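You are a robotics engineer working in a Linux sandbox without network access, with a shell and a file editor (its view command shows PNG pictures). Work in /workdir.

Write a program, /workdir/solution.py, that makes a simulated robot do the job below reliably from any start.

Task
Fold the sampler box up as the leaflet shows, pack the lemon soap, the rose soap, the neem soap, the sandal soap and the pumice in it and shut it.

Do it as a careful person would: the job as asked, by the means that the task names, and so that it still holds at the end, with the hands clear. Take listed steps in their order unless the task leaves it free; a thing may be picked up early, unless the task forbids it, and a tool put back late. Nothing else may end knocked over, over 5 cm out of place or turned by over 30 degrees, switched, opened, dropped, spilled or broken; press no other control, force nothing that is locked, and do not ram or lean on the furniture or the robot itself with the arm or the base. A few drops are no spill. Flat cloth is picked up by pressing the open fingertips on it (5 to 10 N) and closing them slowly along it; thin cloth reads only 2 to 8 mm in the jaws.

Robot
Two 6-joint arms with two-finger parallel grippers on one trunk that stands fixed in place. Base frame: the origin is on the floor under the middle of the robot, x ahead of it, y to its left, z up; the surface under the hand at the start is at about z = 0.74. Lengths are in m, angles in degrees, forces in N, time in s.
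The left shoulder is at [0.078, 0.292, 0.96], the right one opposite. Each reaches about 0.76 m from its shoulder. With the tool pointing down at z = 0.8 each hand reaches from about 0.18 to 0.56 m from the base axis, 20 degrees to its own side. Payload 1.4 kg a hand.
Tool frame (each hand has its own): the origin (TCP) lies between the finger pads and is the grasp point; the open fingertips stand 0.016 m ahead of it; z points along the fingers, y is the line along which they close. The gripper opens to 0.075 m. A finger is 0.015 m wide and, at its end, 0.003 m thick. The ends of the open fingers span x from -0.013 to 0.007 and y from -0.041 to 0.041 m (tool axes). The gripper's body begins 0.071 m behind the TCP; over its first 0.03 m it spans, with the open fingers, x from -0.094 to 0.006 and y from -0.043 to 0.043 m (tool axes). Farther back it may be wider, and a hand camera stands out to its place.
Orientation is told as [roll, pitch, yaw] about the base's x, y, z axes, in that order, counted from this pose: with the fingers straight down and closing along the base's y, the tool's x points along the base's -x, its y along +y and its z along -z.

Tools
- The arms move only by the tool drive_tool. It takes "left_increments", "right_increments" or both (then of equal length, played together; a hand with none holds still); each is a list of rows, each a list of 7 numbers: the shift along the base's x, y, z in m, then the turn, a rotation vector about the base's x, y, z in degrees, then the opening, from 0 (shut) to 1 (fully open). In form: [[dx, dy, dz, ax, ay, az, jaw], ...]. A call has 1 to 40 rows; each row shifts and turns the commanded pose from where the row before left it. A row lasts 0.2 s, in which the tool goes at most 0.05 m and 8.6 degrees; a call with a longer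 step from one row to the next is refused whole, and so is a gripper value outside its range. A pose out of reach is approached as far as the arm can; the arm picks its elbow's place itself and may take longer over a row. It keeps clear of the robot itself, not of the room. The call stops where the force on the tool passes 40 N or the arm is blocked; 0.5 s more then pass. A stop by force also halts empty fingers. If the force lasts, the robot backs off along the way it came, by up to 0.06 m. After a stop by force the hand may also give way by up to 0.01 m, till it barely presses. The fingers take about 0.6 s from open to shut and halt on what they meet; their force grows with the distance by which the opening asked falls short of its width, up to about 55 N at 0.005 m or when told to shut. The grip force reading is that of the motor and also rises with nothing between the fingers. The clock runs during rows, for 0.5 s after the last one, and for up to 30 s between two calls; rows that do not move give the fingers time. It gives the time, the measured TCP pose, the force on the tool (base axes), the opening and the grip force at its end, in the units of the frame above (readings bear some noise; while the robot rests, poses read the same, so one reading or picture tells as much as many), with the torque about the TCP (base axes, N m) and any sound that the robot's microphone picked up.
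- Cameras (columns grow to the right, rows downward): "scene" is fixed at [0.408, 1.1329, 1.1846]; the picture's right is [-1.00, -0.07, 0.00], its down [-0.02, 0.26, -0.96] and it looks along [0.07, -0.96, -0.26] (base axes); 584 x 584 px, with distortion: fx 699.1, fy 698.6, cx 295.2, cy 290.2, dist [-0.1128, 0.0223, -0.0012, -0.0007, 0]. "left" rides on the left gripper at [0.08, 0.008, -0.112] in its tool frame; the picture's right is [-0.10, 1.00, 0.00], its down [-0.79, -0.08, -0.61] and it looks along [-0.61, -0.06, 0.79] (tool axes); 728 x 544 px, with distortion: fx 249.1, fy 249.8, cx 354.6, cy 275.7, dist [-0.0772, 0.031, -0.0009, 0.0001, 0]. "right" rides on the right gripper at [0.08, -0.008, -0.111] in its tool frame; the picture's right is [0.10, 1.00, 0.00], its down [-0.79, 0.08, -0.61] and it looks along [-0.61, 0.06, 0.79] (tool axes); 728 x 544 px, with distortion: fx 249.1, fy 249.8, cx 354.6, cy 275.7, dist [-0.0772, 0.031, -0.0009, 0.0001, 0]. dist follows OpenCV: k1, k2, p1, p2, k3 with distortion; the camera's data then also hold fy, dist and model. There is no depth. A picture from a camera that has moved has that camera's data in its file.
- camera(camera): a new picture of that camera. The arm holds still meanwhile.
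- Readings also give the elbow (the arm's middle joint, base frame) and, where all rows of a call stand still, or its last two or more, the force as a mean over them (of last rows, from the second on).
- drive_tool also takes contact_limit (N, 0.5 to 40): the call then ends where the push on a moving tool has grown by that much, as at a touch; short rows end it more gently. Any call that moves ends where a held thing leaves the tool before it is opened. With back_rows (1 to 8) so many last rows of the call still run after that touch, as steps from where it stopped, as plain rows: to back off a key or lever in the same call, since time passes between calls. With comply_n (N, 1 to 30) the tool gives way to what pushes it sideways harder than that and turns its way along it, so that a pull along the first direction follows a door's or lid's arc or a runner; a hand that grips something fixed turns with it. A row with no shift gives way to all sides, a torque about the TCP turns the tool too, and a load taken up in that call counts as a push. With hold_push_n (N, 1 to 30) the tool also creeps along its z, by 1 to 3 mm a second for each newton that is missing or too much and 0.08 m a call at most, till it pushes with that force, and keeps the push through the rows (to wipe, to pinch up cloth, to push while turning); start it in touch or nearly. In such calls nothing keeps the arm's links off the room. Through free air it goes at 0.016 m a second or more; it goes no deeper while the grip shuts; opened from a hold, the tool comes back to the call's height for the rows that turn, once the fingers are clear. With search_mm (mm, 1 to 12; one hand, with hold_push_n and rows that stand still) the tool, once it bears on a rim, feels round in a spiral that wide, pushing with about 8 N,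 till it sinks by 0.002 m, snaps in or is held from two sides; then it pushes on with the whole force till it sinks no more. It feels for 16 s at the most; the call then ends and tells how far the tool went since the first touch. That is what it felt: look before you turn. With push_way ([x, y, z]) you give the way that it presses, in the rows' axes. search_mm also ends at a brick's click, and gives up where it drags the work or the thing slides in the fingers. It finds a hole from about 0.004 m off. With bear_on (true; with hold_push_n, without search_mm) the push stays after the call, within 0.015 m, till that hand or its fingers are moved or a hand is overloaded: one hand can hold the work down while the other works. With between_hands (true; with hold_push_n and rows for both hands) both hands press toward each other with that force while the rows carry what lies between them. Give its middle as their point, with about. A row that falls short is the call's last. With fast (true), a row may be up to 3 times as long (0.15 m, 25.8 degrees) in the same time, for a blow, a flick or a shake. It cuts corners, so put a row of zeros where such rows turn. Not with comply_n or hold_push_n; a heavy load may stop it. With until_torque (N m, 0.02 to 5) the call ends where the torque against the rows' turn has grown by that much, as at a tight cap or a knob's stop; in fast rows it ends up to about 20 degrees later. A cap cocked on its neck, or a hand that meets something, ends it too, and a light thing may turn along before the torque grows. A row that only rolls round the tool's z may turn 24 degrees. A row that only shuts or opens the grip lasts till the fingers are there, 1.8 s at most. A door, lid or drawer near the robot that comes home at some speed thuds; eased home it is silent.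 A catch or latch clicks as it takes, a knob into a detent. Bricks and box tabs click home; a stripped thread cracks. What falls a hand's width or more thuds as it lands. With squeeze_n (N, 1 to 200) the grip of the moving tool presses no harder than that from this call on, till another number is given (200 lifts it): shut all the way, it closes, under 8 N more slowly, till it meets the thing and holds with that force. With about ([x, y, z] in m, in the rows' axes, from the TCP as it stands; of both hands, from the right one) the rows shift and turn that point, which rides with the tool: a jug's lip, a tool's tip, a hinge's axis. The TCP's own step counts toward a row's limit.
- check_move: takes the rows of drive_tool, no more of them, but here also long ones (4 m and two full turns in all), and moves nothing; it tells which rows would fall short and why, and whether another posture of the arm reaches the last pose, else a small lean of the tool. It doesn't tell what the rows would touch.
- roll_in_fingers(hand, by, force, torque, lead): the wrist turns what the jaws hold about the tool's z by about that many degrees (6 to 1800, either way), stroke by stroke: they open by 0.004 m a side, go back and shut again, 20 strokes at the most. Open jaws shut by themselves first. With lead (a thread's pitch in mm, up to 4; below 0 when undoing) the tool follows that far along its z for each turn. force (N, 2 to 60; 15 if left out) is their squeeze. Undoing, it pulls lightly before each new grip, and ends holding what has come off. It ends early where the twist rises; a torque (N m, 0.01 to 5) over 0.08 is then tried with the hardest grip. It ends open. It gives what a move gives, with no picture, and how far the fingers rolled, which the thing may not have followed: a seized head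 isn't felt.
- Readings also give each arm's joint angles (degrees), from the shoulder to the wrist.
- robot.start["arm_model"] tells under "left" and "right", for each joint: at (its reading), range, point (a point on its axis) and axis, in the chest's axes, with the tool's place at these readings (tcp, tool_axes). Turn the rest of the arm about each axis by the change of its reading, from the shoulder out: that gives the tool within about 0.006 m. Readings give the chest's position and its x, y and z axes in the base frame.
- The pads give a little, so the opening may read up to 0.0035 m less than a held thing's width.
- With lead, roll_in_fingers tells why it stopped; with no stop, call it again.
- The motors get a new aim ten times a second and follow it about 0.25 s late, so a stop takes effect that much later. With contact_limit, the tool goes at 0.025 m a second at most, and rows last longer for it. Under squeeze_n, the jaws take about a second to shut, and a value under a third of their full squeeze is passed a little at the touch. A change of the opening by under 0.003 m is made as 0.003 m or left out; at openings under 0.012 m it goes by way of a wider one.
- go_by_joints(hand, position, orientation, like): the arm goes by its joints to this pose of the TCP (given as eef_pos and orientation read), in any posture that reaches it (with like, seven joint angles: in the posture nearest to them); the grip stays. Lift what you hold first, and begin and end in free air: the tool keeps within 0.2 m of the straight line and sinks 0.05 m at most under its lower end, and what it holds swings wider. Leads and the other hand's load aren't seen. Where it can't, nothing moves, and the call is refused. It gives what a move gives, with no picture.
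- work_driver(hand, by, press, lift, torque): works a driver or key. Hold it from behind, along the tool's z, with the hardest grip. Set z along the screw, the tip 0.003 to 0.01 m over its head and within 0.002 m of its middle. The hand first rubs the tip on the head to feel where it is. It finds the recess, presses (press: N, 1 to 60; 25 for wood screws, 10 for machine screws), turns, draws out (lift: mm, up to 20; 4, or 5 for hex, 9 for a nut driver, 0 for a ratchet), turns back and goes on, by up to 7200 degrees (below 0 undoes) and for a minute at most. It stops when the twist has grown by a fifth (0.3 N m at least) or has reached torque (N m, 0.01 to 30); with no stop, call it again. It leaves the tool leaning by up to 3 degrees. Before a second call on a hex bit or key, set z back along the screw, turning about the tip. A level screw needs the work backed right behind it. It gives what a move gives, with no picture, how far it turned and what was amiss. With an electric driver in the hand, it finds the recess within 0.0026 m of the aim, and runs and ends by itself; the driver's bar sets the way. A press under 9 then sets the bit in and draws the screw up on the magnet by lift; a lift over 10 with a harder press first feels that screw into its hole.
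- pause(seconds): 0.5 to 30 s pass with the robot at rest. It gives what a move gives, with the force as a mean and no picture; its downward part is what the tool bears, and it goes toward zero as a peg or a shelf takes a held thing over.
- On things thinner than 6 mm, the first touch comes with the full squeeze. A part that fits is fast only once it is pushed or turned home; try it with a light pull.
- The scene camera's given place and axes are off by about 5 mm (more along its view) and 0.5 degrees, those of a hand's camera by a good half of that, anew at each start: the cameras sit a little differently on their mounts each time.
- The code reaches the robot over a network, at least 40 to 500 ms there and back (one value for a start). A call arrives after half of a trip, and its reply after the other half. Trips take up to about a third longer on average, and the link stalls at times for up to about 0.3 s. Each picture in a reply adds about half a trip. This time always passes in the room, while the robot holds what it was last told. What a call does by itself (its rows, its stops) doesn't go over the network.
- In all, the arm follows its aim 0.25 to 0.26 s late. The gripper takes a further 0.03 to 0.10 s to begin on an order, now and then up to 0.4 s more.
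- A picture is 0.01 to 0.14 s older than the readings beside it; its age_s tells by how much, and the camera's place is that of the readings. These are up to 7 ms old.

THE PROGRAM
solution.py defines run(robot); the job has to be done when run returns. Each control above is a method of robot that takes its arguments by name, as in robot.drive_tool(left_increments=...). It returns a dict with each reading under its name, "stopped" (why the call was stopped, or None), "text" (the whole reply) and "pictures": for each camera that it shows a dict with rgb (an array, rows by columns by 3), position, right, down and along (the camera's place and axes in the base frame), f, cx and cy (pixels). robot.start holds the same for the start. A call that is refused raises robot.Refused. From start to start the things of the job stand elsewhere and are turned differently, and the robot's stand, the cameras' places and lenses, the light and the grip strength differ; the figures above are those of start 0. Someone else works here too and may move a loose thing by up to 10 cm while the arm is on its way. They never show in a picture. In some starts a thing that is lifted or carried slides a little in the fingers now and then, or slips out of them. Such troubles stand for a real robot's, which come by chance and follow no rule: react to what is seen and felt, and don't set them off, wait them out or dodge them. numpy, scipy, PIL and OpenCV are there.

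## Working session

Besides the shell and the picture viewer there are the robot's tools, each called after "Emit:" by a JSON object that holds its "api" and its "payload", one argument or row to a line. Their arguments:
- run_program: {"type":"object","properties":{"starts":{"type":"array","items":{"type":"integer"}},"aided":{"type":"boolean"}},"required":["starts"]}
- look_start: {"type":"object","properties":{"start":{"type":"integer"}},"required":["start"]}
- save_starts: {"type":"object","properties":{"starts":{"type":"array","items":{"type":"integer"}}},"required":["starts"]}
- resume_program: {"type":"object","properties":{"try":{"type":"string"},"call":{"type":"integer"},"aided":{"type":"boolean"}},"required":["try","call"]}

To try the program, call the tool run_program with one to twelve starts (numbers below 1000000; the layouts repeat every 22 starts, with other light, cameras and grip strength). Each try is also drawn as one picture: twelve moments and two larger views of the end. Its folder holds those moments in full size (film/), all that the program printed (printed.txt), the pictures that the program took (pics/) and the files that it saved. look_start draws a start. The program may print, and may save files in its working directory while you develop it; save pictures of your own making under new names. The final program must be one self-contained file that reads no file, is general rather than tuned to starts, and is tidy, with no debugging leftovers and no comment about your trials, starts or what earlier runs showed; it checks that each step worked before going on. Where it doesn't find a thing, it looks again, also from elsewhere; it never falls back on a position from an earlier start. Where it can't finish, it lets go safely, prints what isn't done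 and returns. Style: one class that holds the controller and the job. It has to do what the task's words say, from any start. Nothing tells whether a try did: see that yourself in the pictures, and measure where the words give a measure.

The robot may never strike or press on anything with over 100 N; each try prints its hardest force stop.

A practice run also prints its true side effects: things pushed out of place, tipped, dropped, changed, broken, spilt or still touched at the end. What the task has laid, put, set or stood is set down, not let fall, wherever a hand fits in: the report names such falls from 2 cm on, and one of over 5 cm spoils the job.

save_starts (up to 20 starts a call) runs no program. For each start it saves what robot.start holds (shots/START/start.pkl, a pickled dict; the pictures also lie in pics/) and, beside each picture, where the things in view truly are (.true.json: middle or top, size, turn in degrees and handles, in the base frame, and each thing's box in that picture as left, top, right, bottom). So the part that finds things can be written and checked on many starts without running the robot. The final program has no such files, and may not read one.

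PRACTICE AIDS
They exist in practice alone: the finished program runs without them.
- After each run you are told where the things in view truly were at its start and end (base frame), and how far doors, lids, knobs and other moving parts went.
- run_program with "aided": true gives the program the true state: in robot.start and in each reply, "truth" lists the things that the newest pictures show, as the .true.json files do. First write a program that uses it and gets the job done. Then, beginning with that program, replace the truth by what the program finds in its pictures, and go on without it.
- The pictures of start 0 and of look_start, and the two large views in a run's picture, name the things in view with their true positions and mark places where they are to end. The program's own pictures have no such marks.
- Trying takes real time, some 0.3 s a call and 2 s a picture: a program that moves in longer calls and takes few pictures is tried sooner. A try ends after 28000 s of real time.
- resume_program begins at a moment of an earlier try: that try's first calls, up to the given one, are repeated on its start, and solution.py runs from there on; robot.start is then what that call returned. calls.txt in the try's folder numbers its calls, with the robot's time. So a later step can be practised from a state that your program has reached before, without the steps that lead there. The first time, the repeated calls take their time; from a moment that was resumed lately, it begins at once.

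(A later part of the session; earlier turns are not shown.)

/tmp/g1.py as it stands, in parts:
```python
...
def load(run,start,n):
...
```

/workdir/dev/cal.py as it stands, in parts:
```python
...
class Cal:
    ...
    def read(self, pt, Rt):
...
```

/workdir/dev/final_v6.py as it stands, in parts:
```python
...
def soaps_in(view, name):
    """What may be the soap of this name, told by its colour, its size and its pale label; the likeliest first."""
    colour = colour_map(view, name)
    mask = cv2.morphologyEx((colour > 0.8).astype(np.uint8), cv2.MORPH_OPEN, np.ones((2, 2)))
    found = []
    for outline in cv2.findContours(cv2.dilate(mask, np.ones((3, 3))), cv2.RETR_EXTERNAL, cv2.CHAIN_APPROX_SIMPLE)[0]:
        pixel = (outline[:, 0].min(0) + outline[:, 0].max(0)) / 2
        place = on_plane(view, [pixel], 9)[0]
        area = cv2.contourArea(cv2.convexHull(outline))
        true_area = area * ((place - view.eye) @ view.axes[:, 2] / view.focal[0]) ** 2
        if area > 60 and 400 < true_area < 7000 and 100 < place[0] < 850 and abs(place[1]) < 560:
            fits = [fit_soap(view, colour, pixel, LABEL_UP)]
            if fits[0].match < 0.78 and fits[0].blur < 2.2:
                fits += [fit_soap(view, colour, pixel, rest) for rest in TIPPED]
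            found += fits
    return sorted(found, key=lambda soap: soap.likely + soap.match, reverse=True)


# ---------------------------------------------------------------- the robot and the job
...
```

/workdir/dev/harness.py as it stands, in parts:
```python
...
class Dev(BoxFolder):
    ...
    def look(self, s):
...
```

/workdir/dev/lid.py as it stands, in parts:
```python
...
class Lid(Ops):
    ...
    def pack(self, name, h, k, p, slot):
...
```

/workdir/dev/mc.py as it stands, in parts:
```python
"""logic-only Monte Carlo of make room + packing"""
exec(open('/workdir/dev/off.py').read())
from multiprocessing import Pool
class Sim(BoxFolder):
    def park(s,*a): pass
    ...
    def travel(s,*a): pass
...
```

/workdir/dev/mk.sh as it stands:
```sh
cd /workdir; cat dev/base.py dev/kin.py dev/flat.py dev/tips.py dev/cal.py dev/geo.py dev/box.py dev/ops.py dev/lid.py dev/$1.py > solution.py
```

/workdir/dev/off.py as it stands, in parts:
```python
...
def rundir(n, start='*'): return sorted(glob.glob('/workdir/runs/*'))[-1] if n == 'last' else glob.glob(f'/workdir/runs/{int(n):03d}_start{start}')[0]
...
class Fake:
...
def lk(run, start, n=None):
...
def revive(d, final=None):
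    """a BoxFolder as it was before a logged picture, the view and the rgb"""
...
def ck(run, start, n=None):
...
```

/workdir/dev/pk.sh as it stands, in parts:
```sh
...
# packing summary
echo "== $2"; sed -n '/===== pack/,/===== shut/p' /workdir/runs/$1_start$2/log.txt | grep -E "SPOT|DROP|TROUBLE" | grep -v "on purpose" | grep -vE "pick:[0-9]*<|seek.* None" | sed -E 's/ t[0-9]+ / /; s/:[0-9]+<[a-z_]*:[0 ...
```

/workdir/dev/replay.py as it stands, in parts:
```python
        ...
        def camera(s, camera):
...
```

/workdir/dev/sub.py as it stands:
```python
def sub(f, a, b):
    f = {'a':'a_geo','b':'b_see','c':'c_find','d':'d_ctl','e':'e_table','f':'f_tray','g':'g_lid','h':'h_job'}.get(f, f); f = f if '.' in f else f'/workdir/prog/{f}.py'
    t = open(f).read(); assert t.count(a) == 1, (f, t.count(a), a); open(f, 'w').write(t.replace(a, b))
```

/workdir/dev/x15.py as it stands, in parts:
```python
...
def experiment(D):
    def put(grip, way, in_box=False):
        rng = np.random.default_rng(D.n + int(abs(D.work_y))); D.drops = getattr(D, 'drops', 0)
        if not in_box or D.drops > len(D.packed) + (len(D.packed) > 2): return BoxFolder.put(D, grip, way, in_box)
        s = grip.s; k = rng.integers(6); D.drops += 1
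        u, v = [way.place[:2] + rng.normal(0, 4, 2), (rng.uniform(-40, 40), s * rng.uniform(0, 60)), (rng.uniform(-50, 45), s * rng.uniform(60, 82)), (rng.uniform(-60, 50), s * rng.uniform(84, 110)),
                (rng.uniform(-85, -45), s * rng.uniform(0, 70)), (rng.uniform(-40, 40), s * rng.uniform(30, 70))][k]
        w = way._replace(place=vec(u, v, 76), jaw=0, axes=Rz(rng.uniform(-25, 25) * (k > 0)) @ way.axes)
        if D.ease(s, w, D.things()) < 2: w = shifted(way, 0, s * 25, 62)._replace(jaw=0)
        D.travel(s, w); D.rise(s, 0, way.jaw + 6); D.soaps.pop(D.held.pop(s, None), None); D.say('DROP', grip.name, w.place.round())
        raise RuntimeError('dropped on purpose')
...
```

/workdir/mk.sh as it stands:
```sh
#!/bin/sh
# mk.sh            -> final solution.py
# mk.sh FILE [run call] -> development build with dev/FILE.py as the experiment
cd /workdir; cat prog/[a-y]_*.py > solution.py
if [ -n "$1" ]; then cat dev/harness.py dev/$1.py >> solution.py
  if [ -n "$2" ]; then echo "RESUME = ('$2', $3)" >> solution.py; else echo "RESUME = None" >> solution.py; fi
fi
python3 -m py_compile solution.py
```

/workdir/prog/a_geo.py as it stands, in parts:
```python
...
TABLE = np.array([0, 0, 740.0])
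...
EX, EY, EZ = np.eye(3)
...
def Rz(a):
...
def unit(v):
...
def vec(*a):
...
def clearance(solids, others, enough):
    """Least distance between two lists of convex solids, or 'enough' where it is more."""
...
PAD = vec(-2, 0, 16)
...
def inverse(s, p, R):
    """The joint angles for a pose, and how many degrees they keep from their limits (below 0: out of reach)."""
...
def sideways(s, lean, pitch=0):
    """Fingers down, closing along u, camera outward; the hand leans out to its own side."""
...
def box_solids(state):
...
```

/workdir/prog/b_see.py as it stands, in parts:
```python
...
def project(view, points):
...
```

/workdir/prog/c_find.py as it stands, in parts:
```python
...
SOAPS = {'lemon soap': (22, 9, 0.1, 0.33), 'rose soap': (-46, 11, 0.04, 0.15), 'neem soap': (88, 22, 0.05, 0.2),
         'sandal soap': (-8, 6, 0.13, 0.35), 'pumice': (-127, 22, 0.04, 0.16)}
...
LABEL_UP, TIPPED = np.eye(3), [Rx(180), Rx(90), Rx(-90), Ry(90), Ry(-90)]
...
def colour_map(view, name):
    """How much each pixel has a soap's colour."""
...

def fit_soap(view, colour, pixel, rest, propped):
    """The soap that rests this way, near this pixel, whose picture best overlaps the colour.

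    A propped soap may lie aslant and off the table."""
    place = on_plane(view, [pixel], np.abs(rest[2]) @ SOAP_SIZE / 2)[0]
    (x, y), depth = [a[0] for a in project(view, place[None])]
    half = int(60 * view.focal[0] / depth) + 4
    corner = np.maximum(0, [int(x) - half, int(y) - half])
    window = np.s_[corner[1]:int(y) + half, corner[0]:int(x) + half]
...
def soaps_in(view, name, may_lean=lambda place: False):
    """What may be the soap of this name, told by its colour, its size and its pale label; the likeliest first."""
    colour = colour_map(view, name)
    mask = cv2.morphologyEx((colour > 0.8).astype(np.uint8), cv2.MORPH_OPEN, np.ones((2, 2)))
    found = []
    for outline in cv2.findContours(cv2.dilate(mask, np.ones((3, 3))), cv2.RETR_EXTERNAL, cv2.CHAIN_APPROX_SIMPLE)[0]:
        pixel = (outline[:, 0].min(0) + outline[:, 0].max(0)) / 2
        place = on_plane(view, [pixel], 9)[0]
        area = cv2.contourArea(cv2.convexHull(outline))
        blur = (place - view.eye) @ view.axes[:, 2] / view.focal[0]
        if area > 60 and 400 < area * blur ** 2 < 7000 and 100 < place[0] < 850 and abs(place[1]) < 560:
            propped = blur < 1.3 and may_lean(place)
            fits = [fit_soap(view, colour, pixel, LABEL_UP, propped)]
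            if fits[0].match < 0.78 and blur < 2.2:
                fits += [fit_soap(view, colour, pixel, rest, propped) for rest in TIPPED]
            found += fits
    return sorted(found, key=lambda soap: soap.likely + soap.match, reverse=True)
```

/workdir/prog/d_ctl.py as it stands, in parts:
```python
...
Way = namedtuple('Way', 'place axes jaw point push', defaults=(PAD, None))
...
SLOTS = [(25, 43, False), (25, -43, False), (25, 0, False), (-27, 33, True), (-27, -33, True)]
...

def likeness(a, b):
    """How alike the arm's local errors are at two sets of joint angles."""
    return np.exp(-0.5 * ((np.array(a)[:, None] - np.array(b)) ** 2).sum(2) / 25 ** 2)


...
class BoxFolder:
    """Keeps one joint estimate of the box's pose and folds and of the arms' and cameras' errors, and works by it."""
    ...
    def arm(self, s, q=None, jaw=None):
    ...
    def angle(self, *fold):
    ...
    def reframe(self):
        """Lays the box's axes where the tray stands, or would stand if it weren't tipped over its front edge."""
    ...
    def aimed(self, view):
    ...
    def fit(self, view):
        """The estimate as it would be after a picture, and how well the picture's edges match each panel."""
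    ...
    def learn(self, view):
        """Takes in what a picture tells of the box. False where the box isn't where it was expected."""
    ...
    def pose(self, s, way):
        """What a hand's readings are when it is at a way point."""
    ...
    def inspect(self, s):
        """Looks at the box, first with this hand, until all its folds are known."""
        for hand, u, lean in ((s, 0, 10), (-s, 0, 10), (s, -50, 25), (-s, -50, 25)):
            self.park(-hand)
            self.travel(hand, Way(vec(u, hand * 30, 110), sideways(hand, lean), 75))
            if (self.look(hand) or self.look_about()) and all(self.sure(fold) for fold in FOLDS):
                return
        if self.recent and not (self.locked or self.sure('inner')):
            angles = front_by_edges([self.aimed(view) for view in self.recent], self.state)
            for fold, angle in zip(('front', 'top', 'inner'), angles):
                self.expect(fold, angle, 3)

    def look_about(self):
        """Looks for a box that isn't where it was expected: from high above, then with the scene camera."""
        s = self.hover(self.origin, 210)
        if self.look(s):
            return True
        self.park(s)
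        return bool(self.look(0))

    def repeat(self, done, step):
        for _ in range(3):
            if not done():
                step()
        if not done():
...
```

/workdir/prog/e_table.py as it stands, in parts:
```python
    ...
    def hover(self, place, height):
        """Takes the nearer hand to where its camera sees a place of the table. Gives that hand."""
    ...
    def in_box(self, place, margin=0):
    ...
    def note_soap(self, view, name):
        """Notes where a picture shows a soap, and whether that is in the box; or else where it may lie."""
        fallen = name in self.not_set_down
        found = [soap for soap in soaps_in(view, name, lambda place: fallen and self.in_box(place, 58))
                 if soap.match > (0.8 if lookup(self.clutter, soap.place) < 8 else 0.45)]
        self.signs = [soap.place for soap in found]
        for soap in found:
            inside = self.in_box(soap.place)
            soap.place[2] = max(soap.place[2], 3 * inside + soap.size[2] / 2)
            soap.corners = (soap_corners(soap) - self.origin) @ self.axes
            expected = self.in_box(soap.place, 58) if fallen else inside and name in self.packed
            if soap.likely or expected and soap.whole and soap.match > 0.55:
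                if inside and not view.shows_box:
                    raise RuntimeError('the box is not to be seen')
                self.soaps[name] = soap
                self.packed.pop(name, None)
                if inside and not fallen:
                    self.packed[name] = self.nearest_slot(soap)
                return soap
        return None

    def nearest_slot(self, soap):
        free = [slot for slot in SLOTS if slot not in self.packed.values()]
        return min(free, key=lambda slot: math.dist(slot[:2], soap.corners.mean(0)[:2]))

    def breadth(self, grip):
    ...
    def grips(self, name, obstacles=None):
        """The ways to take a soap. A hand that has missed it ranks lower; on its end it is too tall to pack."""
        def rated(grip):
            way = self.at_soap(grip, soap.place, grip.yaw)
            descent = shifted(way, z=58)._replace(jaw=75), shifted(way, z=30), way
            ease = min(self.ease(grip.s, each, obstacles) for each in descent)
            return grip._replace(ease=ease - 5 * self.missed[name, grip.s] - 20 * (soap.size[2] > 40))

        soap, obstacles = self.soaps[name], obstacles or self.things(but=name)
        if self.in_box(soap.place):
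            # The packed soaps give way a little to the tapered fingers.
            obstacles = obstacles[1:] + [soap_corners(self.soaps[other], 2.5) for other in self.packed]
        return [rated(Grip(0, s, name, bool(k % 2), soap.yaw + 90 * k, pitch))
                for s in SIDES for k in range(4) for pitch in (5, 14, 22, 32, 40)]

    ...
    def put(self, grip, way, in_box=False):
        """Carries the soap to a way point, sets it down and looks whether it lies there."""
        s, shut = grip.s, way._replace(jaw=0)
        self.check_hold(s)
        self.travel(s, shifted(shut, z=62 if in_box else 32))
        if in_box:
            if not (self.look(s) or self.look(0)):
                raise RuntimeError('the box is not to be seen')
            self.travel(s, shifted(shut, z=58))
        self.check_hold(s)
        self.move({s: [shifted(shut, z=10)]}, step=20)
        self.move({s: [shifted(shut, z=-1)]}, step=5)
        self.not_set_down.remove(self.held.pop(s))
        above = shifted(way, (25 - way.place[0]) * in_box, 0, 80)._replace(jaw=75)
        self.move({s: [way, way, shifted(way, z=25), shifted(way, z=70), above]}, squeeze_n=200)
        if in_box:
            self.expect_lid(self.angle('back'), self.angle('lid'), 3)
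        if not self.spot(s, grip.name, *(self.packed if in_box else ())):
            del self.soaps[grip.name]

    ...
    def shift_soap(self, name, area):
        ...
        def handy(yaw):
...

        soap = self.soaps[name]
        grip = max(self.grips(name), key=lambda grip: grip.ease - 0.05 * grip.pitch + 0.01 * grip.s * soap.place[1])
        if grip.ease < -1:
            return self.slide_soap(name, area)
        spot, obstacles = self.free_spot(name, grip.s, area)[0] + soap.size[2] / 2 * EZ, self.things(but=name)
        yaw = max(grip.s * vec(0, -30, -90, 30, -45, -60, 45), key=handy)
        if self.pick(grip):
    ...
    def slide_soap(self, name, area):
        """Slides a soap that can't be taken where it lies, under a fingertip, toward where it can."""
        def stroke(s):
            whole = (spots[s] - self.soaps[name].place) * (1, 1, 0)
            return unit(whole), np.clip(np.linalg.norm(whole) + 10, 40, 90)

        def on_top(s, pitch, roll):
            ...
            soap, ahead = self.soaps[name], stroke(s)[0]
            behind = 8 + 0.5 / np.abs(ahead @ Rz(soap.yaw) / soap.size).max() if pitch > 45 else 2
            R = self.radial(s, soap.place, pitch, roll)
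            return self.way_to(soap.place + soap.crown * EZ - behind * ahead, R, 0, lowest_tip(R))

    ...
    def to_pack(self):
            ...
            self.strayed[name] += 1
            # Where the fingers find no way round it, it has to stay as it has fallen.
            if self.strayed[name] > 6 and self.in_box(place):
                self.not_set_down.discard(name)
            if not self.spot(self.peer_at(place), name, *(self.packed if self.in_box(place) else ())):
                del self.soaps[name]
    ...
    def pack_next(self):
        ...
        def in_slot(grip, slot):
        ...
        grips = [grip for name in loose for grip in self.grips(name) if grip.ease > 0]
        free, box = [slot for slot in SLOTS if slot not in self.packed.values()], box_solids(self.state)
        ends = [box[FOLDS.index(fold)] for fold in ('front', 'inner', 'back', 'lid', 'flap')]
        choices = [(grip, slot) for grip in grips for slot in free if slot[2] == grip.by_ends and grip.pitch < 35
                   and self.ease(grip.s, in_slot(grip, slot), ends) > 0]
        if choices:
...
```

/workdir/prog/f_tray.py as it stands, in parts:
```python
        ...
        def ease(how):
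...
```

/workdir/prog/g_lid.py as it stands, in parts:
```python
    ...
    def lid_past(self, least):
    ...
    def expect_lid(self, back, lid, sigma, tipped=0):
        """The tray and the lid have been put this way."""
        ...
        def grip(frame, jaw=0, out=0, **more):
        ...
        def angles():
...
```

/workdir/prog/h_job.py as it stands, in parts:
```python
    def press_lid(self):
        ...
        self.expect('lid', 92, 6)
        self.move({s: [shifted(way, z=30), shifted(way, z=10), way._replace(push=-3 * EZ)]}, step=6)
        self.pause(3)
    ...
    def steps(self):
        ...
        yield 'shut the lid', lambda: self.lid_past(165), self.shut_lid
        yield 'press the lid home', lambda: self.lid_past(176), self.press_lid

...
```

```bash
cd /workdir && sed -n '/===== shut/,$p' runs/133_start201/log.txt | grep -E "LOOK|=====|END|TROUBLE" | cut -c1-150 | tail -32; sed -n 150,259p prog/b_see.py
```

```text
#632 t1326 approach:4<shut_lid:40 LOOK right ok 249/249 s16 1.0s [389,-51,0 e-4,+0,+0.2] B48~(64) L58 P58 wl100 wr100
#639 t1337 approach:4<shut_lid:54 LOOK left ok 197/197 s16 4.1s [344,-46,-16 e-6,+0,-0.2] B71 L58 P73 wl100(100?) wr100(100?)
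#639 t1337 TROUBLE RuntimeError('the box has been moved') 
#645 t1352 inspect:5 LOOK right ok 273/281 s2 2.6s [340,-47,-19 e-5,+1,+0.6] B57~(47) L42 P57(73) wl100(100?) wr100
#648 t1361 inspect:5 LOOK left ok 285/293 s8 0.2s [340,-47,-19 e-5,+1,+0.4] B57~(47) L42 P57(73) wl100 wr100
#651 t1366 approach:4<grip_side:8 LOOK left ok 285/314 s9 0.3s [340,-47,-19 e-5,+1,+0.4] B47 L42 P57 wl100 wr100~
#657 t1377 inspect:5<fetch_tray:16 LOOK left ok 282/290 s7 0.1s [383,-56,-2 e-6,+0,+0.6] B47~ L42 P57 wl100 wr100
#657 t1377 ===== shut the lid [383,-56,-2 e-6,+0,+0.6] B47~ L42 P57 wl100 wr100
#660 t1382 approach:4<shut_lid:33 LOOK left ok 292/305 s1 0.1s [383,-56,-2 e-6,+0,+0.6] B47 L42 P57 wl100 wr100
#665 t1390 approach:4<shut_lid:40 LOOK right ok 253/254 s15 1.0s [383,-57,-2 e-6,+1,+0.3] B47~(64) L58 P58 wl100 wr100
#671 t1400 approach:4<shut_lid:54 LOOK left ok 212/212 s3 1.0s [383,-57,-2 e-6,+2,+0.5] B69~(88) L63 P58 wl100 wr100
#689 t1438 inspect:5<shut_lid:77 LOOK left LOST 250/285 s195 1.9s [442,-63,-12 e-65,+8,+10.5] B76~(88?) L58(88?) P95(85?) wl100 wr100
#692 t1447 look_about:3<inspect:5 LOOK right ok 269/287 s7 2.9s [449,-53,-16 e-3,+1,+0.4] B76~(45) L50(55) P58(85?) wl100 wr100
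#694 t1452 inspect:5<shut_lid:77 LOOK right ok 224/252 s2 0.4s [449,-53,-16 e-3,+1,+0.4] B76~(45) L47 P57(85?) wl100 wr100
#697 t1459 inspect:5<shut_lid:77 LOOK left ok 259/310 s6 0.2s [449,-53,-16 e-4,+1,+0.4] B76~(46) L47 P57(85?) wl100 wr100~
#700 t1465 inspect:5<shut_lid:77 LOOK right ok 231/271 s1 0.2s [449,-53,-16 e-4,+1,+0.4] B76~(46) L47 P57(85?) wl100~ wr100
#704 t1473 approach:4<grip_side:8 LOOK left ok 272/300 s6 0.2s [449,-53,-16 e-4,+1,+0.4] B45 L47 P57(61) wl100 wr100~
#710 t1484 inspect:5<fetch_tray:16 LOOK left ok 245/302 s4 0.1s [391,-56,0 e-5,+1,+0.0] B45~ L47 P57(62) wl100 wr100
#710 t1484 ===== shut the lid [391,-56,0 e-5,+1,+0.0] B45~ L47 P57(62) wl100 wr100
#713 t1489 approach:4<shut_lid:33 LOOK left ok 298/316 s6 0.2s [391,-56,0 e-5,+1,+0.1] B45 L47 P57(60) wl100 wr100
#718 t1497 approach:4<shut_lid:40 LOOK right ok 234/236 s24 1.0s [391,-56,0 e-7,+2,-0.1] B45~(59) L63 P62 wl100 wr100
#724 t1508 approach:4<shut_lid:54 LOOK left LOST 227/228 s111 1.2s [329,-52,-18 e+55,-2,+17.9] B62(88?) L62(60?) P82(60) wl102 wr100
#724 t1508 TROUBLE RuntimeError('the box is not to be seen') 
#729 t1518 inspect:5 LOOK right ok 141/163 s23 3.9s [337,-43,-13 e+23,-4,-0.0] B51(92) L51(12) P58(63) wl101 wr100
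#733 t1531 inspect:5 LOOK left ok 133/173 s31 1.4s [337,-43,-13 e+19,-1,+0.0] B-0~(92) L112(13) P58(62) wl112(100) wr112(101)
#737 t1543 inspect:5 LOOK right LOST 48/147 s0 1.4s [338,-42,-13 e+18,-2,+0.0] B-0~(92) L63(13) P58(62) wl101~ wr101
#739 t1548 look_about:3<inspect:5 LOOK right LOST 58/243 s8 1.0s [338,-42,-13 e+18,-2,+0.0] B-0~(92) L63(13) P58(62) wl101 wr101
#741 t1553 look_about:6<inspect:5 LOOK scene ok 68/83 s7 0.7s [338,-42,-13 e+17,-2,+0.0] B-0~(92) L63~(86) P58~(-11?) wl101(100?) wr101
#743 t1557 inspect:5 LOOK left LOST 137/270 s3 1.3s [338,-42,-13 e+17,-2,+0.0] B-0~(92) L63(86) P58(-11?) wl101(100?) wr101~
#746 t1564 look_about:3<inspect:5 LOOK right LOST 92/229 s6 0.8s [338,-42,-13 e+17,-2,+0.0] B-0~(92) L63(86) P58(-11?) wl101(100?) wr101
#748 t1569 look_about:6<inspect:5 LOOK scene ok 68/82 s0 0.1s [338,-42,-13 e+17,-3,-0.0] B-0~(92) L63~(86) P58~(-11) wl101(100?) wr101
#748 t1569 END [338,-42,-13 e+17,-3,-0.0] B-0~(92) L63~(86) P58~(-11) wl101(100?) wr101
        best = (response[:, 1:-1] * np.exp(-0.3 * (offsets / reach) ** 2)).argmax(1)
        before, peak, after = [response[rows, best + k] for k in range(3)]
        shift = offsets[best] + np.clip((after - before) / np.maximum(4 * peak - 2 * before - 2 * after, 1e-3), -1, 1)
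        found = (peak > 0.35) & in_sight(aimed, edges.pixel + shift[:, None] * edges.normal,
                                         project(aimed, edges.point)[1])
        J = edge_gradients(edges, guess, pivot)
        noise = np.hypot(np.where(edges.outline, 0.5, 1.0) / edges.scale, 0.3)
        weight = found * edges.worth / (noise ** 2 * np.maximum(1, EDGES.length[edges.index] / 15))
        change = np.zeros(26)
        for loose in (1, 0.6, 0.35, 0.25):
            miss = shift - J @ change * edges.scale
            trust = weight / (1 + (miss / max(1.2, reach * loose)) ** 2) ** 2
            information = stiffness + J.T @ (J * trust[:, None])
            change = np.linalg.solve(information, J.T @ (trust * shift / edges.scale) + stiffness @ (prior - guess))
        guess = guess + change
        owner = EDGES.panel[edges.index]
        hits = np.bincount(owner, edges.worth * (found & (np.abs(miss) < np.maximum(1.5, edges.scale))), len(PANELS))
        shown = np.bincount(owner, edges.worth * (edges.outline | found), len(PANELS))
    return guess, information, hits, shown


def track(view, pivot, prior, spread, earlier):
    """Finds the box near where it is expected; earlier views help with the folds. prior: box state, camera shift."""
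    sigma = np.r_[0, np.sqrt(np.diag(spread))[6:20]]
    doubtful = sigma > 4.01
    known = ~CARRIED[:, doubtful].any(1)[EDGES.panel]
    edges = seen_edges(moved(view, prior[20:], pivot), prior, known)
    reach = 4
    if len(edges.index):
        J = edge_gradients(edges, prior, pivot) * edges.scale[:, None]
        reach = int(np.clip(2.5 * np.sqrt(np.median(((J @ spread) * J).sum(1))) + 3, 5, 36))
    ranges = [r for r in (36, 26, 18, 12, 8, 5) if r < reach]
    guess = settle(view, pivot, prior, prior, spread, known, [reach] + ranges + [3])[0]
    aimed = moved(view, guess[20:], pivot)
    for k in np.flatnonzero(doubtful):
        if doubtful[:k][CARRIED[k, :k]].any():
            continue
        doubtful[k] = False
        picked = (CARRIED[:, k] & ~CARRIED[:, doubtful].any(1))[EDGES.panel]
        angles = prior[5 + k] + np.arange(-3 * sigma[k], 3 * sigma[k], 2.0)
        angles = angles[(angles > -60) & (angles < 130)]
        scores = np.array([sum(edge_score(one, np.r_[guess[:5 + k], a, guess[6 + k:]], picked)
                               for one in [aimed] + earlier) for a in angles])
        scores -= 0.25 * ((angles - prior[5 + k]) / sigma[k]) ** 2
        best = angles[scores.argmax()]
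        if scores.max() > 1.5 + 1.25 * scores[np.abs(angles - best) > 13].max(initial=0):
            guess[5 + k] = best
        else:
            doubtful[k] = True
    return settle(view, pivot, guess, prior, spread, ~CARRIED[:, doubtful].any(1)[EDGES.panel], (4, 3, 2))


def lid_by_silhouette(view, state):
    """The angles of back wall and lid at which the box best covers the card in a picture; and how sure their sum is."""
    step = 2 if view.focal[0] > 500 else 4
    card = ((2 * view.card - 1) * (view.screen > np.linalg.norm(view.eye - state[:3]) + 60))[::step, ::step]
    angles, covered = np.array([(back, lid) for back in range(0, 96, 5) for lid in range(0, 101, 4)]), []
    for pair in angles:
        shape = np.zeros(card.shape, np.uint8)
        solids = box_solids(np.r_[state[:9], pair, state[11:20]])
        for solid, mark in [(solid, 1) for solid in solids] + [(solids[FOLDS.index('lid')], 2)]:
            cv2.fillConvexPoly(shape, cv2.convexHull((project(view, solid)[0] / step + 0.5).astype(np.int32)), mark)
        covered.append(card[shape > 0].sum() + np.minimum(card[shape > 1], 0).sum())
    weight = np.exp((np.array(covered) - max(covered)) / (0.01 * abs(max(covered)) + 3))
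    mean = np.average(angles, 0, weight)
    return *mean, math.sqrt(np.average((angles - mean).sum(1) ** 2, 0, weight))


def front_by_edges(views, state):
    """The angles of the front wall, its top and the inner wall at which their edges best match some pictures."""
    def score(angles):
        return sum(edge_score(view, np.r_[state[:6], angles, state[9:20]], picked) for view in views)

    picked = CARRIED[EDGES.panel, FOLDS.index('front')]
    return max(product(range(0, 91, 2), (0, 25, 50, 75), range(0, 113, 8)), key=score)


def table_grid(step):
    xs, ys = np.arange(0, 900, step), np.arange(-600, 600, step)
    return np.stack(np.broadcast_arrays(xs[:, None], ys, 0), 2).astype(float)


def from_above(view, image, grid):
    """A map of the picture laid on the table, and where it can be seen."""
    pixels, depth = project(view, grid.reshape(-1, 3))
    pixels, depth = pixels.reshape(*grid.shape[:2], 2), depth.reshape(grid.shape[:2])
    return sample(image, pixels), in_sight(view, pixels, depth)


def search_box(view, state, headings, step=4):
    """Looks for the box's outline all over the table. Gives the state that fits best, and how well."""
    grid = table_grid(step)
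    card, seen = from_above(view, view.card, grid)
    card = np.pad((2 * card - 1) * seen, 50).astype(np.float32)
    best = (0, state)
    for heading in headings:
        turned = np.r_[state[:2], 0, 0, 0, heading, state[6:20]]
        shape = np.zeros((160, 160), np.uint8)
        for solid in box_solids(turned):
            drop = np.minimum(view.eye[2] / np.maximum(view.eye[2] - solid[:, 2:], 1), 4)
            shadow = view.eye[:2] + (solid - view.eye)[:, :2] * drop - state[:2]
            cv2.fillConvexPoly(shape, cv2.convexHull(np.round(shadow[:, ::-1] / step + 80).astype(np.int32)), 1)
        pattern = 2 * shape.astype(np.float32) - cv2.dilate(shape, np.ones((15, 15)))
        pattern *= 1 - 0.7 * cv2.erode(shape, np.ones((13, 13)))
        _, score, _, (j, i) = cv2.minMaxLoc(cv2.matchTemplate(card, pattern, cv2.TM_CCORR) / np.abs(pattern).sum())
        if score > best[0]:
            best = (score, np.r_[grid[0, 0, :2] + vec(i + 30, j + 30) * step, turned[2:]])
    return best[1], best[0]
```

```bash
cd /workdir
cat > /tmp/b2.py <<'E'
exec(open('/workdir/dev/off.py').read())
import re,random
random.seed(int(sys.argv[1])); out=[]
for S in ([192,198,195,191],[194,196,199,201])[int(sys.argv[1])]:
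    log=open(rundir(133,S)+'/log.txt').read(); log=log[log.index('===== pack'):]
    seen=Counter()
    for n,wh,name in re.findall(r'#(\d+) t\d+ (\S+) SPOT (\w+(?: soap)?) box',log):
        n=int(n)
        try: d=lk(133,S,n)
        except Exception: continue
        if not d['s']: continue
        t=d['ts'].get(name)
        if not t: continue
        key=(name,tuple(np.round(t['centre'],2)),wh.split(':')[0]); seen[key]+=1
        if seen[key]>1: continue
        B,view,rgb=revive(d); B.locked=True
        if B.learn(view): B.reframe()
        a=B.aimed(view)
        tb=d['tb']; Rt=Rz(tb['yaw']+90); c=np.array(t['centre'])*1000-TABLE
        rel=(c-np.r_[np.array(tb['centre'][:2])*1000,0])@Rt; place=B.origin+B.axes@rel
        if not B.in_box(place,58): continue
        col=colour_map(a,name); mask=cv2.morphologyEx((col>0.8).astype(np.uint8),cv2.MORPH_OPEN,np.ones((2,2)))
        cs_=cv2.findContours(cv2.dilate(mask,np.ones((3,3))),cv2.RETR_EXTERNAL,cv2.CHAIN_APPROX_SIMPLE)[0]
        px=project(a,place[None])[0][0]
        cs_=[o for o in cs_ if np.linalg.norm((o[:,0].min(0)+o[:,0].max(0))/2-px)<30 and cv2.contourArea(cv2.convexHull(o))>200]
        if not cs_: continue
        o=max(cs_,key=cv2.contourArea); pixel=(o[:,0].min(0)+o[:,0].max(0))/2
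        fits=[fit_soap(a,col,pixel,r,False) for r in [LABEL_UP]+TIPPED]+[fit_soap(a,col,pixel,r,True) for r in [LABEL_UP]+TIPPED[:3]]
        for f in fits: f.rel=(f.place-B.origin)@B.axes
        out.append(dict(S=S,n=n,wh=wh.split(':')[0],name=name,rel=rel,tilt=t.get('tilt',0),top=t.get('foot_top_z',[0,0])[1]*1000-TABLE[2] if 'foot_top_z' in t else c[2]+9,fits=fits,inside=B.in_box(place)))
pickle.dump(out,open(f'/tmp/b2_{sys.argv[1]}.pkl','wb')); print(len(out))
E
time (python3 /tmp/b2.py 0 & python3 /tmp/b2.py 1; wait)
```

```text
79
91
real	1m15.325s
user	2m20.172s
sys	0m0.815s
```

```bash
cd /workdir && cat > /tmp/b3.py <<'E'
exec(open('/workdir/dev/off.py').read())
D=pickle.load(open('/tmp/b2_0.pkl','rb'))+pickle.load(open('/tmp/b2_1.pkl','rb'))
def f(x,d): return f"{x.match:.2f}{'*' if x.likely else ' '} t{x.place[2]+x.size[2]/2:3.0f} e{np.linalg.norm((x.rel-d['rel'])[:2]):2.0f}"
def flat(d): return (d['tilt']<6 or d['tilt']>174) and d['top']<25
for d in sorted(D,key=lambda d:d['tilt']):
    F=d['fits']; k=max(range(6),key=lambda i:F[i].likely+F[i].match); p=max(range(6,10),key=lambda i:F[i].likely+F[i].match)
    if not flat(d) and d['wh']!='seek' or flat(d) and k not in (0,1): print(d['S'],d['n'],d['wh'][:7],d['name'][:4],'IN' if d['inside'] else 'ou',f"tilt{d['tilt']:3.0f} top{d['top']:3.0f} |",k,f(F[k],d),'|',p-6,f(F[p],d))
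m=np.array([[max(x.match for x in d['fits'][:2]),max(x.match for x in d['fits'][6:]),d['inside'], d['wh'] in('put','to_pack','nudge')] for d in D if flat(d)])
for ins in (0,1):
    k=(m[:,2]==ins)&(m[:,3]>0); print(ins,k.sum(),np.percentile(m[k,0],[0,10,50,90])*100,np.percentile(m[k,1]-m[k,0],[10,50,90,100])*100)
E
python3 /tmp/b3.py
```

```text
192 653 nudge pumi IN tilt  0 top 39 | 0 0.70* t 18 e10 | 0 0.89* t 43 e 2
192 656 to_pack pumi IN tilt  0 top 39 | 0 0.72* t 18 e13 | 3 0.88* t 39 e 6
198 339 seek lemo IN tilt  0 top 21 | 3 0.42  t 34 e 7 | 3 0.57  t 28 e 4
198 573 to_pack pumi IN tilt  0 top 39 | 0 0.76* t 18 e16 | 0 0.90* t 38 e 7
198 585 to_pack pumi IN tilt  0 top 39 | 0 0.75* t 18 e12 | 0 0.92* t 39 e 5
198 641 to_pack neem IN tilt  0 top 39 | 0 0.70* t 18 e12 | 0 0.86* t 38 e 5
195 489 to_pack pumi IN tilt  0 top 39 | 0 0.83* t 18 e20 | 0 0.89* t 33 e10
191 488 to_pack sand IN tilt  0 top 39 | 0 0.62  t 18 e 7 | 0 0.91* t 46 e 1
194 549 to_pack sand IN tilt  0 top 39 | 0 0.72* t 18 e16 | 0 0.84* t 38 e 3
196 424 to_pack sand IN tilt  0 top 39 | 0 0.62  t 18 e 5 | 0 0.86* t 47 e 4
199 458 <genexp neem IN tilt  0 top 55 | 0 0.76* t 18 e53 | 0 0.91* t 51 e11
199 460 to_pack neem IN tilt  0 top 55 | 0 0.57  t 18 e18 | 0 0.65  t -2 e26
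201 477 to_pack pumi IN tilt  0 top 39 | 0 0.73* t 18 e11 | 0 0.90* t 40 e 3
191 524 to_pack pumi IN tilt 23 top 43 | 0 0.79* t 18 e 8 | 0 0.93* t 32 e 4
191 534 to_pack pumi IN tilt 26 top 42 | 0 0.77* t 18 e 9 | 0 0.94* t 38 e 2
194 557 nudge sand IN tilt 32 top 36 | 0 0.72* t 18 e 4 | 0 0.96* t 38 e 2
195 470 to_pack pumi IN tilt 33 top 36 | 0 0.70* t 18 e 1 | 0 0.92* t 36 e 1
194 593 to_pack sand IN tilt 33 top 37 | 3 0.71  t 34 e 9 | 0 0.93* t 38 e 2
196 494 <genexp lemo IN tilt 34 top 37 | 2 0.73  t 34 e 9 | 0 0.96* t 40 e 3
196 496 to_pack lemo IN tilt 34 top 37 | 2 0.73  t 34 e 9 | 0 0.96* t 40 e 3
198 653 to_pack neem IN tilt 35 top 37 | 0 0.68* t 18 e 7 | 3 0.89* t 32 e 6
194 413 to_pack neem IN tilt 35 top 37 | 5 0.69  t 52 e 6 | 0 0.88* t 25 e 8
198 553 to_pack pumi IN tilt 36 top 66 | 3 0.61  t 34 e38 | 0 0.91* t 68 e 2
192 641 <genexp pumi IN tilt 37 top 67 | 1 0.75  t 18 e49 | 0 0.89* t 60 e20
192 644 to_pack pumi IN tilt 37 top 67 | 5 0.55  t 52 e22 | 0 0.91* t 70 e 2
196 587 to_pack neem IN tilt 74 top 61 | 0 0.69* t 18 e50 | 2 0.87* t  7 e64
199 583 to_pack pumi IN tilt 82 top 74 | 2 0.89* t 34 e68 | 2 0.91* t 36 e71
199 701 slide_s pumi IN tilt 82 top 74 | 3 0.83* t 34 e48 | 3 0.95* t 75 e19
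192 376 <genexp lemo IN tilt 90 top 55 | 3 0.76  t 34 e48 | 1 0.95* t-53 e127
192 379 to_pack lemo IN tilt 90 top 55 | 4 0.97* t 52 e 3 | 2 0.96* t 41 e14
192 388 nudge lemo IN tilt 90 top 55 | 4 0.97* t 52 e 1 | 2 0.97* t-24 e16
192 490 nudge lemo IN tilt 90 top 55 | 4 0.96* t 52 e 1 | 1 0.96* t 22 e16
192 558 to_pack neem ou tilt 90 top 52 | 5 0.94* t 52 e 2 | 3 0.91* t 53 e 3
192 561 slide_s neem ou tilt 90 top 52 | 4 0.93* t 52 e 1 | 2 0.93* t 44 e 8
192 597 to_pack pumi IN tilt 90 top 55 | 5 0.93* t 52 e 2 | 1 0.98* t-23 e28
192 606 nudge pumi IN tilt 90 top 55 | 4 0.94* t 52 e 2 | 1 0.98* t-32 e25
198 472 to_pack sand IN tilt 90 top 37 | 3 0.80  t 34 e 2 | 0 0.79* t 49 e 8
195 551 to_pack neem ou tilt 90 top 34 | 3 0.92* t 34 e 2 | 3 0.94* t 30 e 3
195 553 slide_s neem ou tilt 90 top 34 | 3 0.96* t 34 e 1 | 2 0.98* t 29 e 4
195 569 slide_s neem ou tilt 90 top 34 | 3 0.94* t 34 e 1 | 3 0.95* t 30 e 4
195 571 to_pack neem ou tilt 90 top 34 | 3 0.91* t 34 e 1 | 3 0.92* t 31 e 2
195 599 slide_s neem ou tilt 90 top 34 | 3 0.93* t 34 e 0 | 3 0.98* t 30 e 6
195 601 to_pack neem ou tilt 90 top 34 | 3 0.91* t 34 e 2 | 3 0.92* t 31 e 1
195 622 put neem IN tilt 90 top 37 | 3 0.94* t 34 e 1 | 2 0.99* t 45 e 4
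194 368 <genexp lemo ou tilt 90 top 34 | 2 0.93* t 34 e 1 | 3 0.93* t 35 e 1
194 370 to_pack lemo ou tilt 90 top 34 | 2 0.94* t 34 e 1 | 2 0.95* t 44 e 4
194 372 slide_s lemo ou tilt 90 top 34 | 3 0.95* t 34 e 3 | 2 0.97* t 30 e 2
194 447 to_pack pumi ou tilt 90 top 34 | 3 0.94* t 34 e 1 | 2 0.95* t 31 e 3
194 449 slide_s pumi ou tilt 90 top 34 | 2 0.95* t 34 e 3 | 0 0.96* t 51 e 6
196 458 to_pack pumi ou tilt 90 top 34 | 3 0.92* t 34 e 5 | 3 0.94* t 31 e 2
196 460 slide_s pumi ou tilt 90 top 34 | 3 0.93* t 34 e 4 | 3 0.94* t 33 e 3
196 479 put pumi IN tilt 90 top 37 | 2 0.88* t 34 e13 | 3 0.97* t 54 e 5
196 632 to_pack neem IN tilt 90 top 56 | 3 0.87* t 34 e 7 | 2 0.95* t 55 e 4
199 335 to_pack lemo IN tilt 90 top 37 | 3 0.95* t 34 e 4 | 2 0.97* t 42 e 2
199 344 nudge lemo IN tilt 90 top 37 | 2 0.96* t 34 e 2 | 2 0.97* t 36 e 1
199 729 nudge lemo IN tilt 90 top 37 | 3 0.96* t 34 e 4 | 3 0.96* t 37 e 3
201 430 to_pack rose ou tilt 90 top 52 | 5 0.96* t 52 e 1 | 2 0.96* t 45 e 5
201 432 slide_s rose ou tilt 90 top 52 | 5 0.97* t 52 e 2 | 2 0.97* t 50 e 3
201 438 slide_s rose ou tilt 90 top 52 | 5 0.96* t 52 e 2 | 0 0.96* t 50 e 1
201 440 to_pack rose ou tilt 90 top 52 | 5 0.97* t 52 e 2 | 2 0.94* t 42 e 7
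201 538 to_pack sand IN tilt 90 top 37 | 2 0.92* t 34 e 2 | 2 0.94* t 44 e 1
201 550 to_pack sand IN tilt 90 top 37 | 2 0.91* t 34 e 1 | 2 0.93* t 43 e 1
201 578 put sand IN tilt 90 top 37 | 2 0.86* t 34 e 1 | 2 0.88* t 45 e 2
201 496 to_pack pumi IN tilt180 top 39 | 1 0.89* t 18 e29 | 1 0.96* t 10 e42
0 7 [84.7 85.6 87.7 97.4] [1.7 3.6 4.2 4.6]
1 68 [64.8 73.8 81.6 91.1] [ 2.   6.4 11.  14.5]
```

```bash
cd /workdir && cat > /tmp/ed.py <<'E'
exec(open('/workdir/dev/sub.py').read())
sub('c','''def fit_soap(view, colour, pixel, rest, propped):''','''def fit_soap(view, colour, pixel, rest, propped=False):''')
sub('c','''            propped = blur < 1.3 and may_lean(place)
            fits = [fit_soap(view, colour, pixel, LABEL_UP, propped)]
            if fits[0].match < 0.78 and blur < 2.2:
                fits += [fit_soap(view, colour, pixel, rest, propped) for rest in TIPPED]
''','''            fits = [fit_soap(view, colour, pixel, LABEL_UP)]
            if fits[0].match < 0.78 and blur < 2.2:
                fits += [fit_soap(view, colour, pixel, rest) for rest in TIPPED]
            if blur < 1.3 and may_lean(place):
                propped = fit_soap(view, colour, pixel, LABEL_UP, True)
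                fits = [propped] if propped.match > 0.12 + max(fit.match for fit in fits) else fits
''')
sub('d','''def likeness(a, b):''','''def headroom(u):
    """How high a soap may reach in the box, from this far back on: the flap swings in over the front row."""
    return 33 if u < -15 else 45


def likeness(a, b):''')
sub('e','''                if inside and not fallen:
                    self.packed[name] = self.nearest_slot(soap)
''','''                low = soap.corners[:, 2].max() < headroom(soap.corners[:, 0].min())
                # Where the fingers have found no way round a fallen soap, it has to stay as it lies.
                if inside and low and (not fallen or self.strayed[name] > 3):
                    self.packed[name] = self.nearest_slot(soap)
''')
sub('e','''    def nearest_slot(self, soap):
        free = [slot for slot in SLOTS if slot not in self.packed.values()]
        return min(free, key=lambda slot: math.dist(slot[:2], soap.corners.mean(0)[:2]))
''','''    def free_slots(self):
        return [slot for slot in SLOTS if slot not in self.packed.values()]

    def slots_for(self, name):
        return [slot for slot in self.free_slots() if 3 + self.soaps[name].size[2] < headroom(slot[0])]

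    def nearest_slot(self, soap):
        return min(self.free_slots(), key=lambda slot: math.dist(slot[:2], soap.corners.mean(0)[:2]))
''')
sub('e','''A hand that has missed it ranks lower; on its end it is too tall to pack."""''','''A hand that has missed it ranks lower; one too tall to pack is to be toppled."""''')
sub('e','''- 20 * (soap.size[2] > 40))''','''- 20 * to_topple)''')
sub('e','''        if self.in_box(soap.place):
            # The packed''','''        to_topple = not (self.in_box(soap.place) or self.slots_for(name))
        if self.in_box(soap.place):
            # The packed''')
sub('e','''        self.not_set_down.remove(self.held.pop(s))
''','''        self.not_set_down.remove(self.held.pop(s))
        self.strayed[grip.name] = 0
''')
sub('e','''            whole = (spots[s] - self.soaps[name].place) * (1, 1, 0)
''','''            soap = self.soaps[name]
            whole, thin = (spots[s] - soap.place) * (1, 1, 0), Rz(soap.yaw)[:, soap.size[:2].argmin()]
            if soap.size[:2].min() < 25:
                return math.copysign(1, thin @ whole) * thin, 35
''')
sub('e','''.max() if pitch > 45 else 2
''','''.max() if pitch > 45 else 2
            behind -= 6 * (pitch <= 45 and soap.size[:2].min() < 25)
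''')
sub('e','''under a fingertip, toward where it can."""''','''under a fingertip, toward where it can; or lays it flat."""''')
sub('e','''            # Where the fingers find no way round it, it has to stay as it has fallen.
            if self.strayed[name] > 6 and self.in_box(place):
                self.not_set_down.discard(name)
''','')
sub('e','''        free, box = [slot for slot in SLOTS if slot not in self.packed.values()], box_solids(self.state)
''','''        box = box_solids(self.state)
''')
sub('e','''        choices = [(grip, slot) for grip in grips for slot in free if slot[2] == grip.by_ends and grip.pitch < 35
                   and self.ease(grip.s, in_slot(grip, slot), ends) > 0]''','''        choices = [(grip, slot) for grip in grips for slot in self.slots_for(grip.name)
                   if slot[2] == grip.by_ends and grip.pitch < 35 and self.ease(grip.s, in_slot(grip, slot), ends) > 0]''')
sub('g','''way._replace(push=-3 * EZ)]}, step=6)''','''way._replace(push=-3 * EZ)]}, step=6, contact_limit=20)''')
sub('h','''self.lid_past(176), self.press_lid''','''self.lid_past(176), self.press_lid, 4''')
sub('d','''        """Looks at the box, first with this hand, until all its folds are known."""
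        for hand, u, lean in ((s, 0, 10), (-s, 0, 10), (s, -50, 25), (-s, -50, 25)):
            self.park(-hand)
            self.travel(hand, Way(vec(u, hand * 30, 110), sideways(hand, lean), 75))
''','''        """Looks at the box, first with this hand, until all its folds are known; from aside if the lid may be up."""
        for hand, u, lean in ((s, 0, 10), (-s, 0, 10), (s, -50, 25), (-s, -50, 25)):
            v, z, lean = (130, 85, lean + 10) if len(self.packed) == len(SOAPS) else (30, 110, lean)
            self.park(-hand)
            self.travel(hand, Way(vec(u, hand * v, z), sideways(hand, lean), 75))
''')
sub('d','''        """Looks for a box that isn't where it was expected: from high above, then with the scene camera."""
        s = self.hover(self.origin, 210)
        if self.look(s):
            return True
        self.park(s)
        return bool(self.look(0))
''','''        """Looks for a box that isn't where it was expected: from high above, then with the scene camera."""
        s = self.hover(self.origin, 210)
        if self.look(s):
            return True
        self.park(s)
        found = self.look(0)
        if self.locked:
            # The scene camera is too far off to tell the lid's angles.
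            self.expect_lid(self.angle('back'), self.angle('lid'), 15)
        return bool(found)
''')
E
python3 /tmp/ed.py; grep -n "def fetch_tray" -A22 prog/f_tray.py; sed -n '/^def arm_solids/,/^def /p;/^def sideways/,/^def /p' prog/a_geo.py
```

```text
122:    def fetch_tray(self, slack=(45, 40, 14)):
123-        """Takes the tray back by a side wall if it has been pushed far off its place."""
124-        def ease(how):
125-            s, pitch = how
126-            return min(5, *(self.ease(s, side_grip(s, 0, pitch, z), lid) for z in (0, 62))) + 0.01 * s * off[1]
127-
128-        if not all(self.angle('side', s) > 55 for s in SIDES):
129-            return
130-        off = np.r_[self.origin[:2] - (self.stage_x('lid', self.work_y), self.work_y), wrap(self.state[5])]
131-        if (np.abs(off) > slack).any():
132-            lid = [solid for solid, on_lid in zip(box_solids(self.state), CARRIED[:, FOLDS.index('lid')]) if on_lid]
133-            s, pitch = max(product(SIDES, (5, -10, -25, -40)), key=ease)
134-            if ease((s, pitch)) > 0:
135-                self.grip_side(s, 'lid', 0, pitch)
136-                self.unpinch(s)
137-                self.doubt(6, 3)
138-                self.inspect(s)
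139-
140-    def pinch(self, s, way):
141-        self.move({s: [way._replace(jaw=0)]}, squeeze_n=200)
142-        if not 1.2 < self.width(s) < 6:
143-            raise RuntimeError('the fingers missed the card')
144-
def arm_solids(s, q, p, R, jaw):
    """The gripper at pose p, R and the links of its arm."""
    places, axes = chain(s, q)
    links = [places[4] + WRIST_MOTOR @ axes[3].T, places[3] + WRIST_LINK @ axes[3].T, places[2] + FOREARM @ axes[2].T]
    return [p + part @ R.T for part in finger_solids(jaw) + GRIPPER] + links


def upright(lean=0, pitch=0, yaw=0):
def sideways(s, lean, pitch=0):
    """Fingers down, closing along u, camera outward; the hand leans out to its own side."""
    return upright(s * lean, pitch, -90 * s)


# ---------------------------------------------------------------- the box

def mirrored(half):Traceback (most recent call last):
  File "/tmp/ed.py", line 70, in <module>
    sub('g','''way._replace(push=-3 * EZ)]}, step=6)''','''way._replace(push=-3 * EZ)]}, step=6, contact_limit=20)''')
    ~~~^^^^^^^^^^^^^^^^^^^^^^^^^^^^^^^^^^^^^^^^^^^^^^^^^^^^^^^^^^^^^^^^^^^^^^^^^^^^^^^^^^^^^^^^^^^^^^^^^^^^^^^^^^^^^^^
  File "<string>", line 3, in sub
AssertionError: ('/workdir/prog/g_lid.py', 0, 'way._replace(push=-3 * EZ)]}, step=6)')
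```

```bash
cd /workdir && python3 - <<'E'
src=open('/tmp/ed.py').read()
rest=src[src.index("sub('g','''way._replace(push=-3"):].replace("sub('g'","sub('h'",1)
exec(open('/workdir/dev/sub.py').read())
exec(rest)
E
cat > /tmp/b4.py <<'E'
exec(open('/workdir/dev/off.py').read())
c=ck(133,195); B=BoxFolder(Fake(c['reading'])); B.__dict__.update(c)
for v,z,dl in ((30,110,0),(130,85,10),(120,100,10),(110,110,10),(125,110,0),(140,90,0)):
  for u,lean in ((0,10),(-50,25)):
    out=[]
    for y in (-90,90):
      B.state[1]=y; B.reframe()
      for hand in (1,):
        way=Way(vec(u,hand*v,z),sideways(hand,lean+dl),75); g=B.pose(hand,way); q,m=inverse(hand,g.p,g.R)
        cl=min(clearance(B.arm(hand,q,75),box_solids(np.r_[B.state[:9],b,l,58,B.state[12:20]]),40) for b in (45,70,89) for l in (10,25,40,55,70,90))
        R=sideways(hand,lean+dl); cam=way.place+R@(vec(80,8,-112)-PAD); d=vec(0,0,50)-cam
        out.append(f'y{y} m{m:.0f} cl{cl:.0f}')
    print(v,z,dl,u,lean,out,'cam',cam.round(),'dist',np.linalg.norm(d).round(),'off axis',np.degrees(np.arccos(unit(d)@(R@vec(-.61,-.06,.79)))).round())
E
python3 /tmp/b4.py
```

```text
30 110 0 0 10 ['y-90 m20 cl0', 'y90 m35 cl0'] cam [  8. 133. 222.] dist 217.0 off axis 10.0
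30 110 0 -50 25 ['y-90 m46 cl0', 'y90 m42 cl0'] cam [-42. 158. 191.] dist 216.0 off axis 21.0
130 85 10 0 10 ['y-90 m41 cl5', 'y90 m25 cl5'] cam [  8. 251. 177.] dist 281.0 off axis 6.0
130 85 10 -50 25 ['y-90 m51 cl36', 'y90 m15 cl36'] cam [-42. 271. 143.] dist 289.0 off axis 12.0
120 100 10 0 10 ['y-90 m38 cl9', 'y90 m27 cl9'] cam [  8. 241. 192.] dist 280.0 off axis 3.0
120 100 10 -50 25 ['y-90 m53 cl34', 'y90 m17 cl34'] cam [-42. 261. 158.] dist 285.0 off axis 13.0
110 110 10 0 10 ['y-90 m36 cl5', 'y90 m29 cl5'] cam [  8. 231. 202.] dist 277.0 off axis 2.0
110 110 10 -50 25 ['y-90 m54 cl25', 'y90 m19 cl25'] cam [-42. 251. 168.] dist 280.0 off axis 14.0
125 110 0 0 10 ['y-90 m29 cl2', 'y90 m31 cl2'] cam [  8. 228. 222.] dist 286.0 off axis 6.0
125 110 0 -50 25 ['y-90 m46 cl28', 'y90 m23 cl28'] cam [-42. 253. 191.] dist 293.0 off axis 12.0
140 90 0 0 10 ['y-90 m34 cl0', 'y90 m29 cl0'] cam [  8. 243. 202.] dist 287.0 off axis 11.0
140 90 0 -50 25 ['y-90 m50 cl28', 'y90 m20 cl28'] cam [-42. 268. 171.] dist 298.0 off axis 12.0
```

```bash
cd /workdir && python3 - <<'E'
exec(open('/workdir/dev/sub.py').read())
sub('d','(130, 85, lean + 10)','(130, 100, lean + 15)')
s=open('dev/x15.py').read()
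s=s.replace("D.drops > len(D.packed) + (len(D.packed) > 2)","D.drops >= (len(D.packed) + 2) // 2")
open('dev/x15.py','w').write(s)
E
(timeout 280 python3 dev/mc.py 0 5 | tail -4) & (timeout 280 python3 dev/mc3.py 0 4 | tail -4); wait; sh mk.sh x15; python3 dev/smoke.py | tail -3
```

```text
Counter({2: 52, 1: 32, 3: 3, 4: 1}) slides 19
2 2 4 box [353. -66.] uv [-113.   15.] -39 slide lemo slide lemo lemo:r323,-193>352,-232,-90 LEMO
[0, 1, 2, 3, 4, 5, 6, 7, 8, 9, 10, 11, 12, 13, 14, 15, 16, 17, 18, 19, 20, 21]
Counter({5: 73, 6: 35, 7: 2}) slides 27
4 4 7 (pumi to 649,297) | box 387,47 LEMO ROSE NEEM pumi:l649,297>468,296,-90 PUMI sand:r571,-119>448,-168,0 SAND
18 1 7 (rose to 629,-275) lemo:l549,80>436,136,0 sand:r259,-274>280,-276,-45 | box 371,-54 LEMO NEEM PUMI sand:r279,-276>344,-276,0 SAND rose:r629,-275>468,-276,-90 ROSE
Trouble while trying to make room: the fingers missed the pumice
Trouble while trying to make room: the fingers missed the pumice
Not done: make room; fold the left side up; fold the right side up; fold the left back ear in; fold the right back ear in; fold the left front ear in; fold the right front ear in; crease the front wall; lock the front wall; crease the back wall; fold the lid; pack the soaps and the pumice; shut the lid; press the lid home
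```

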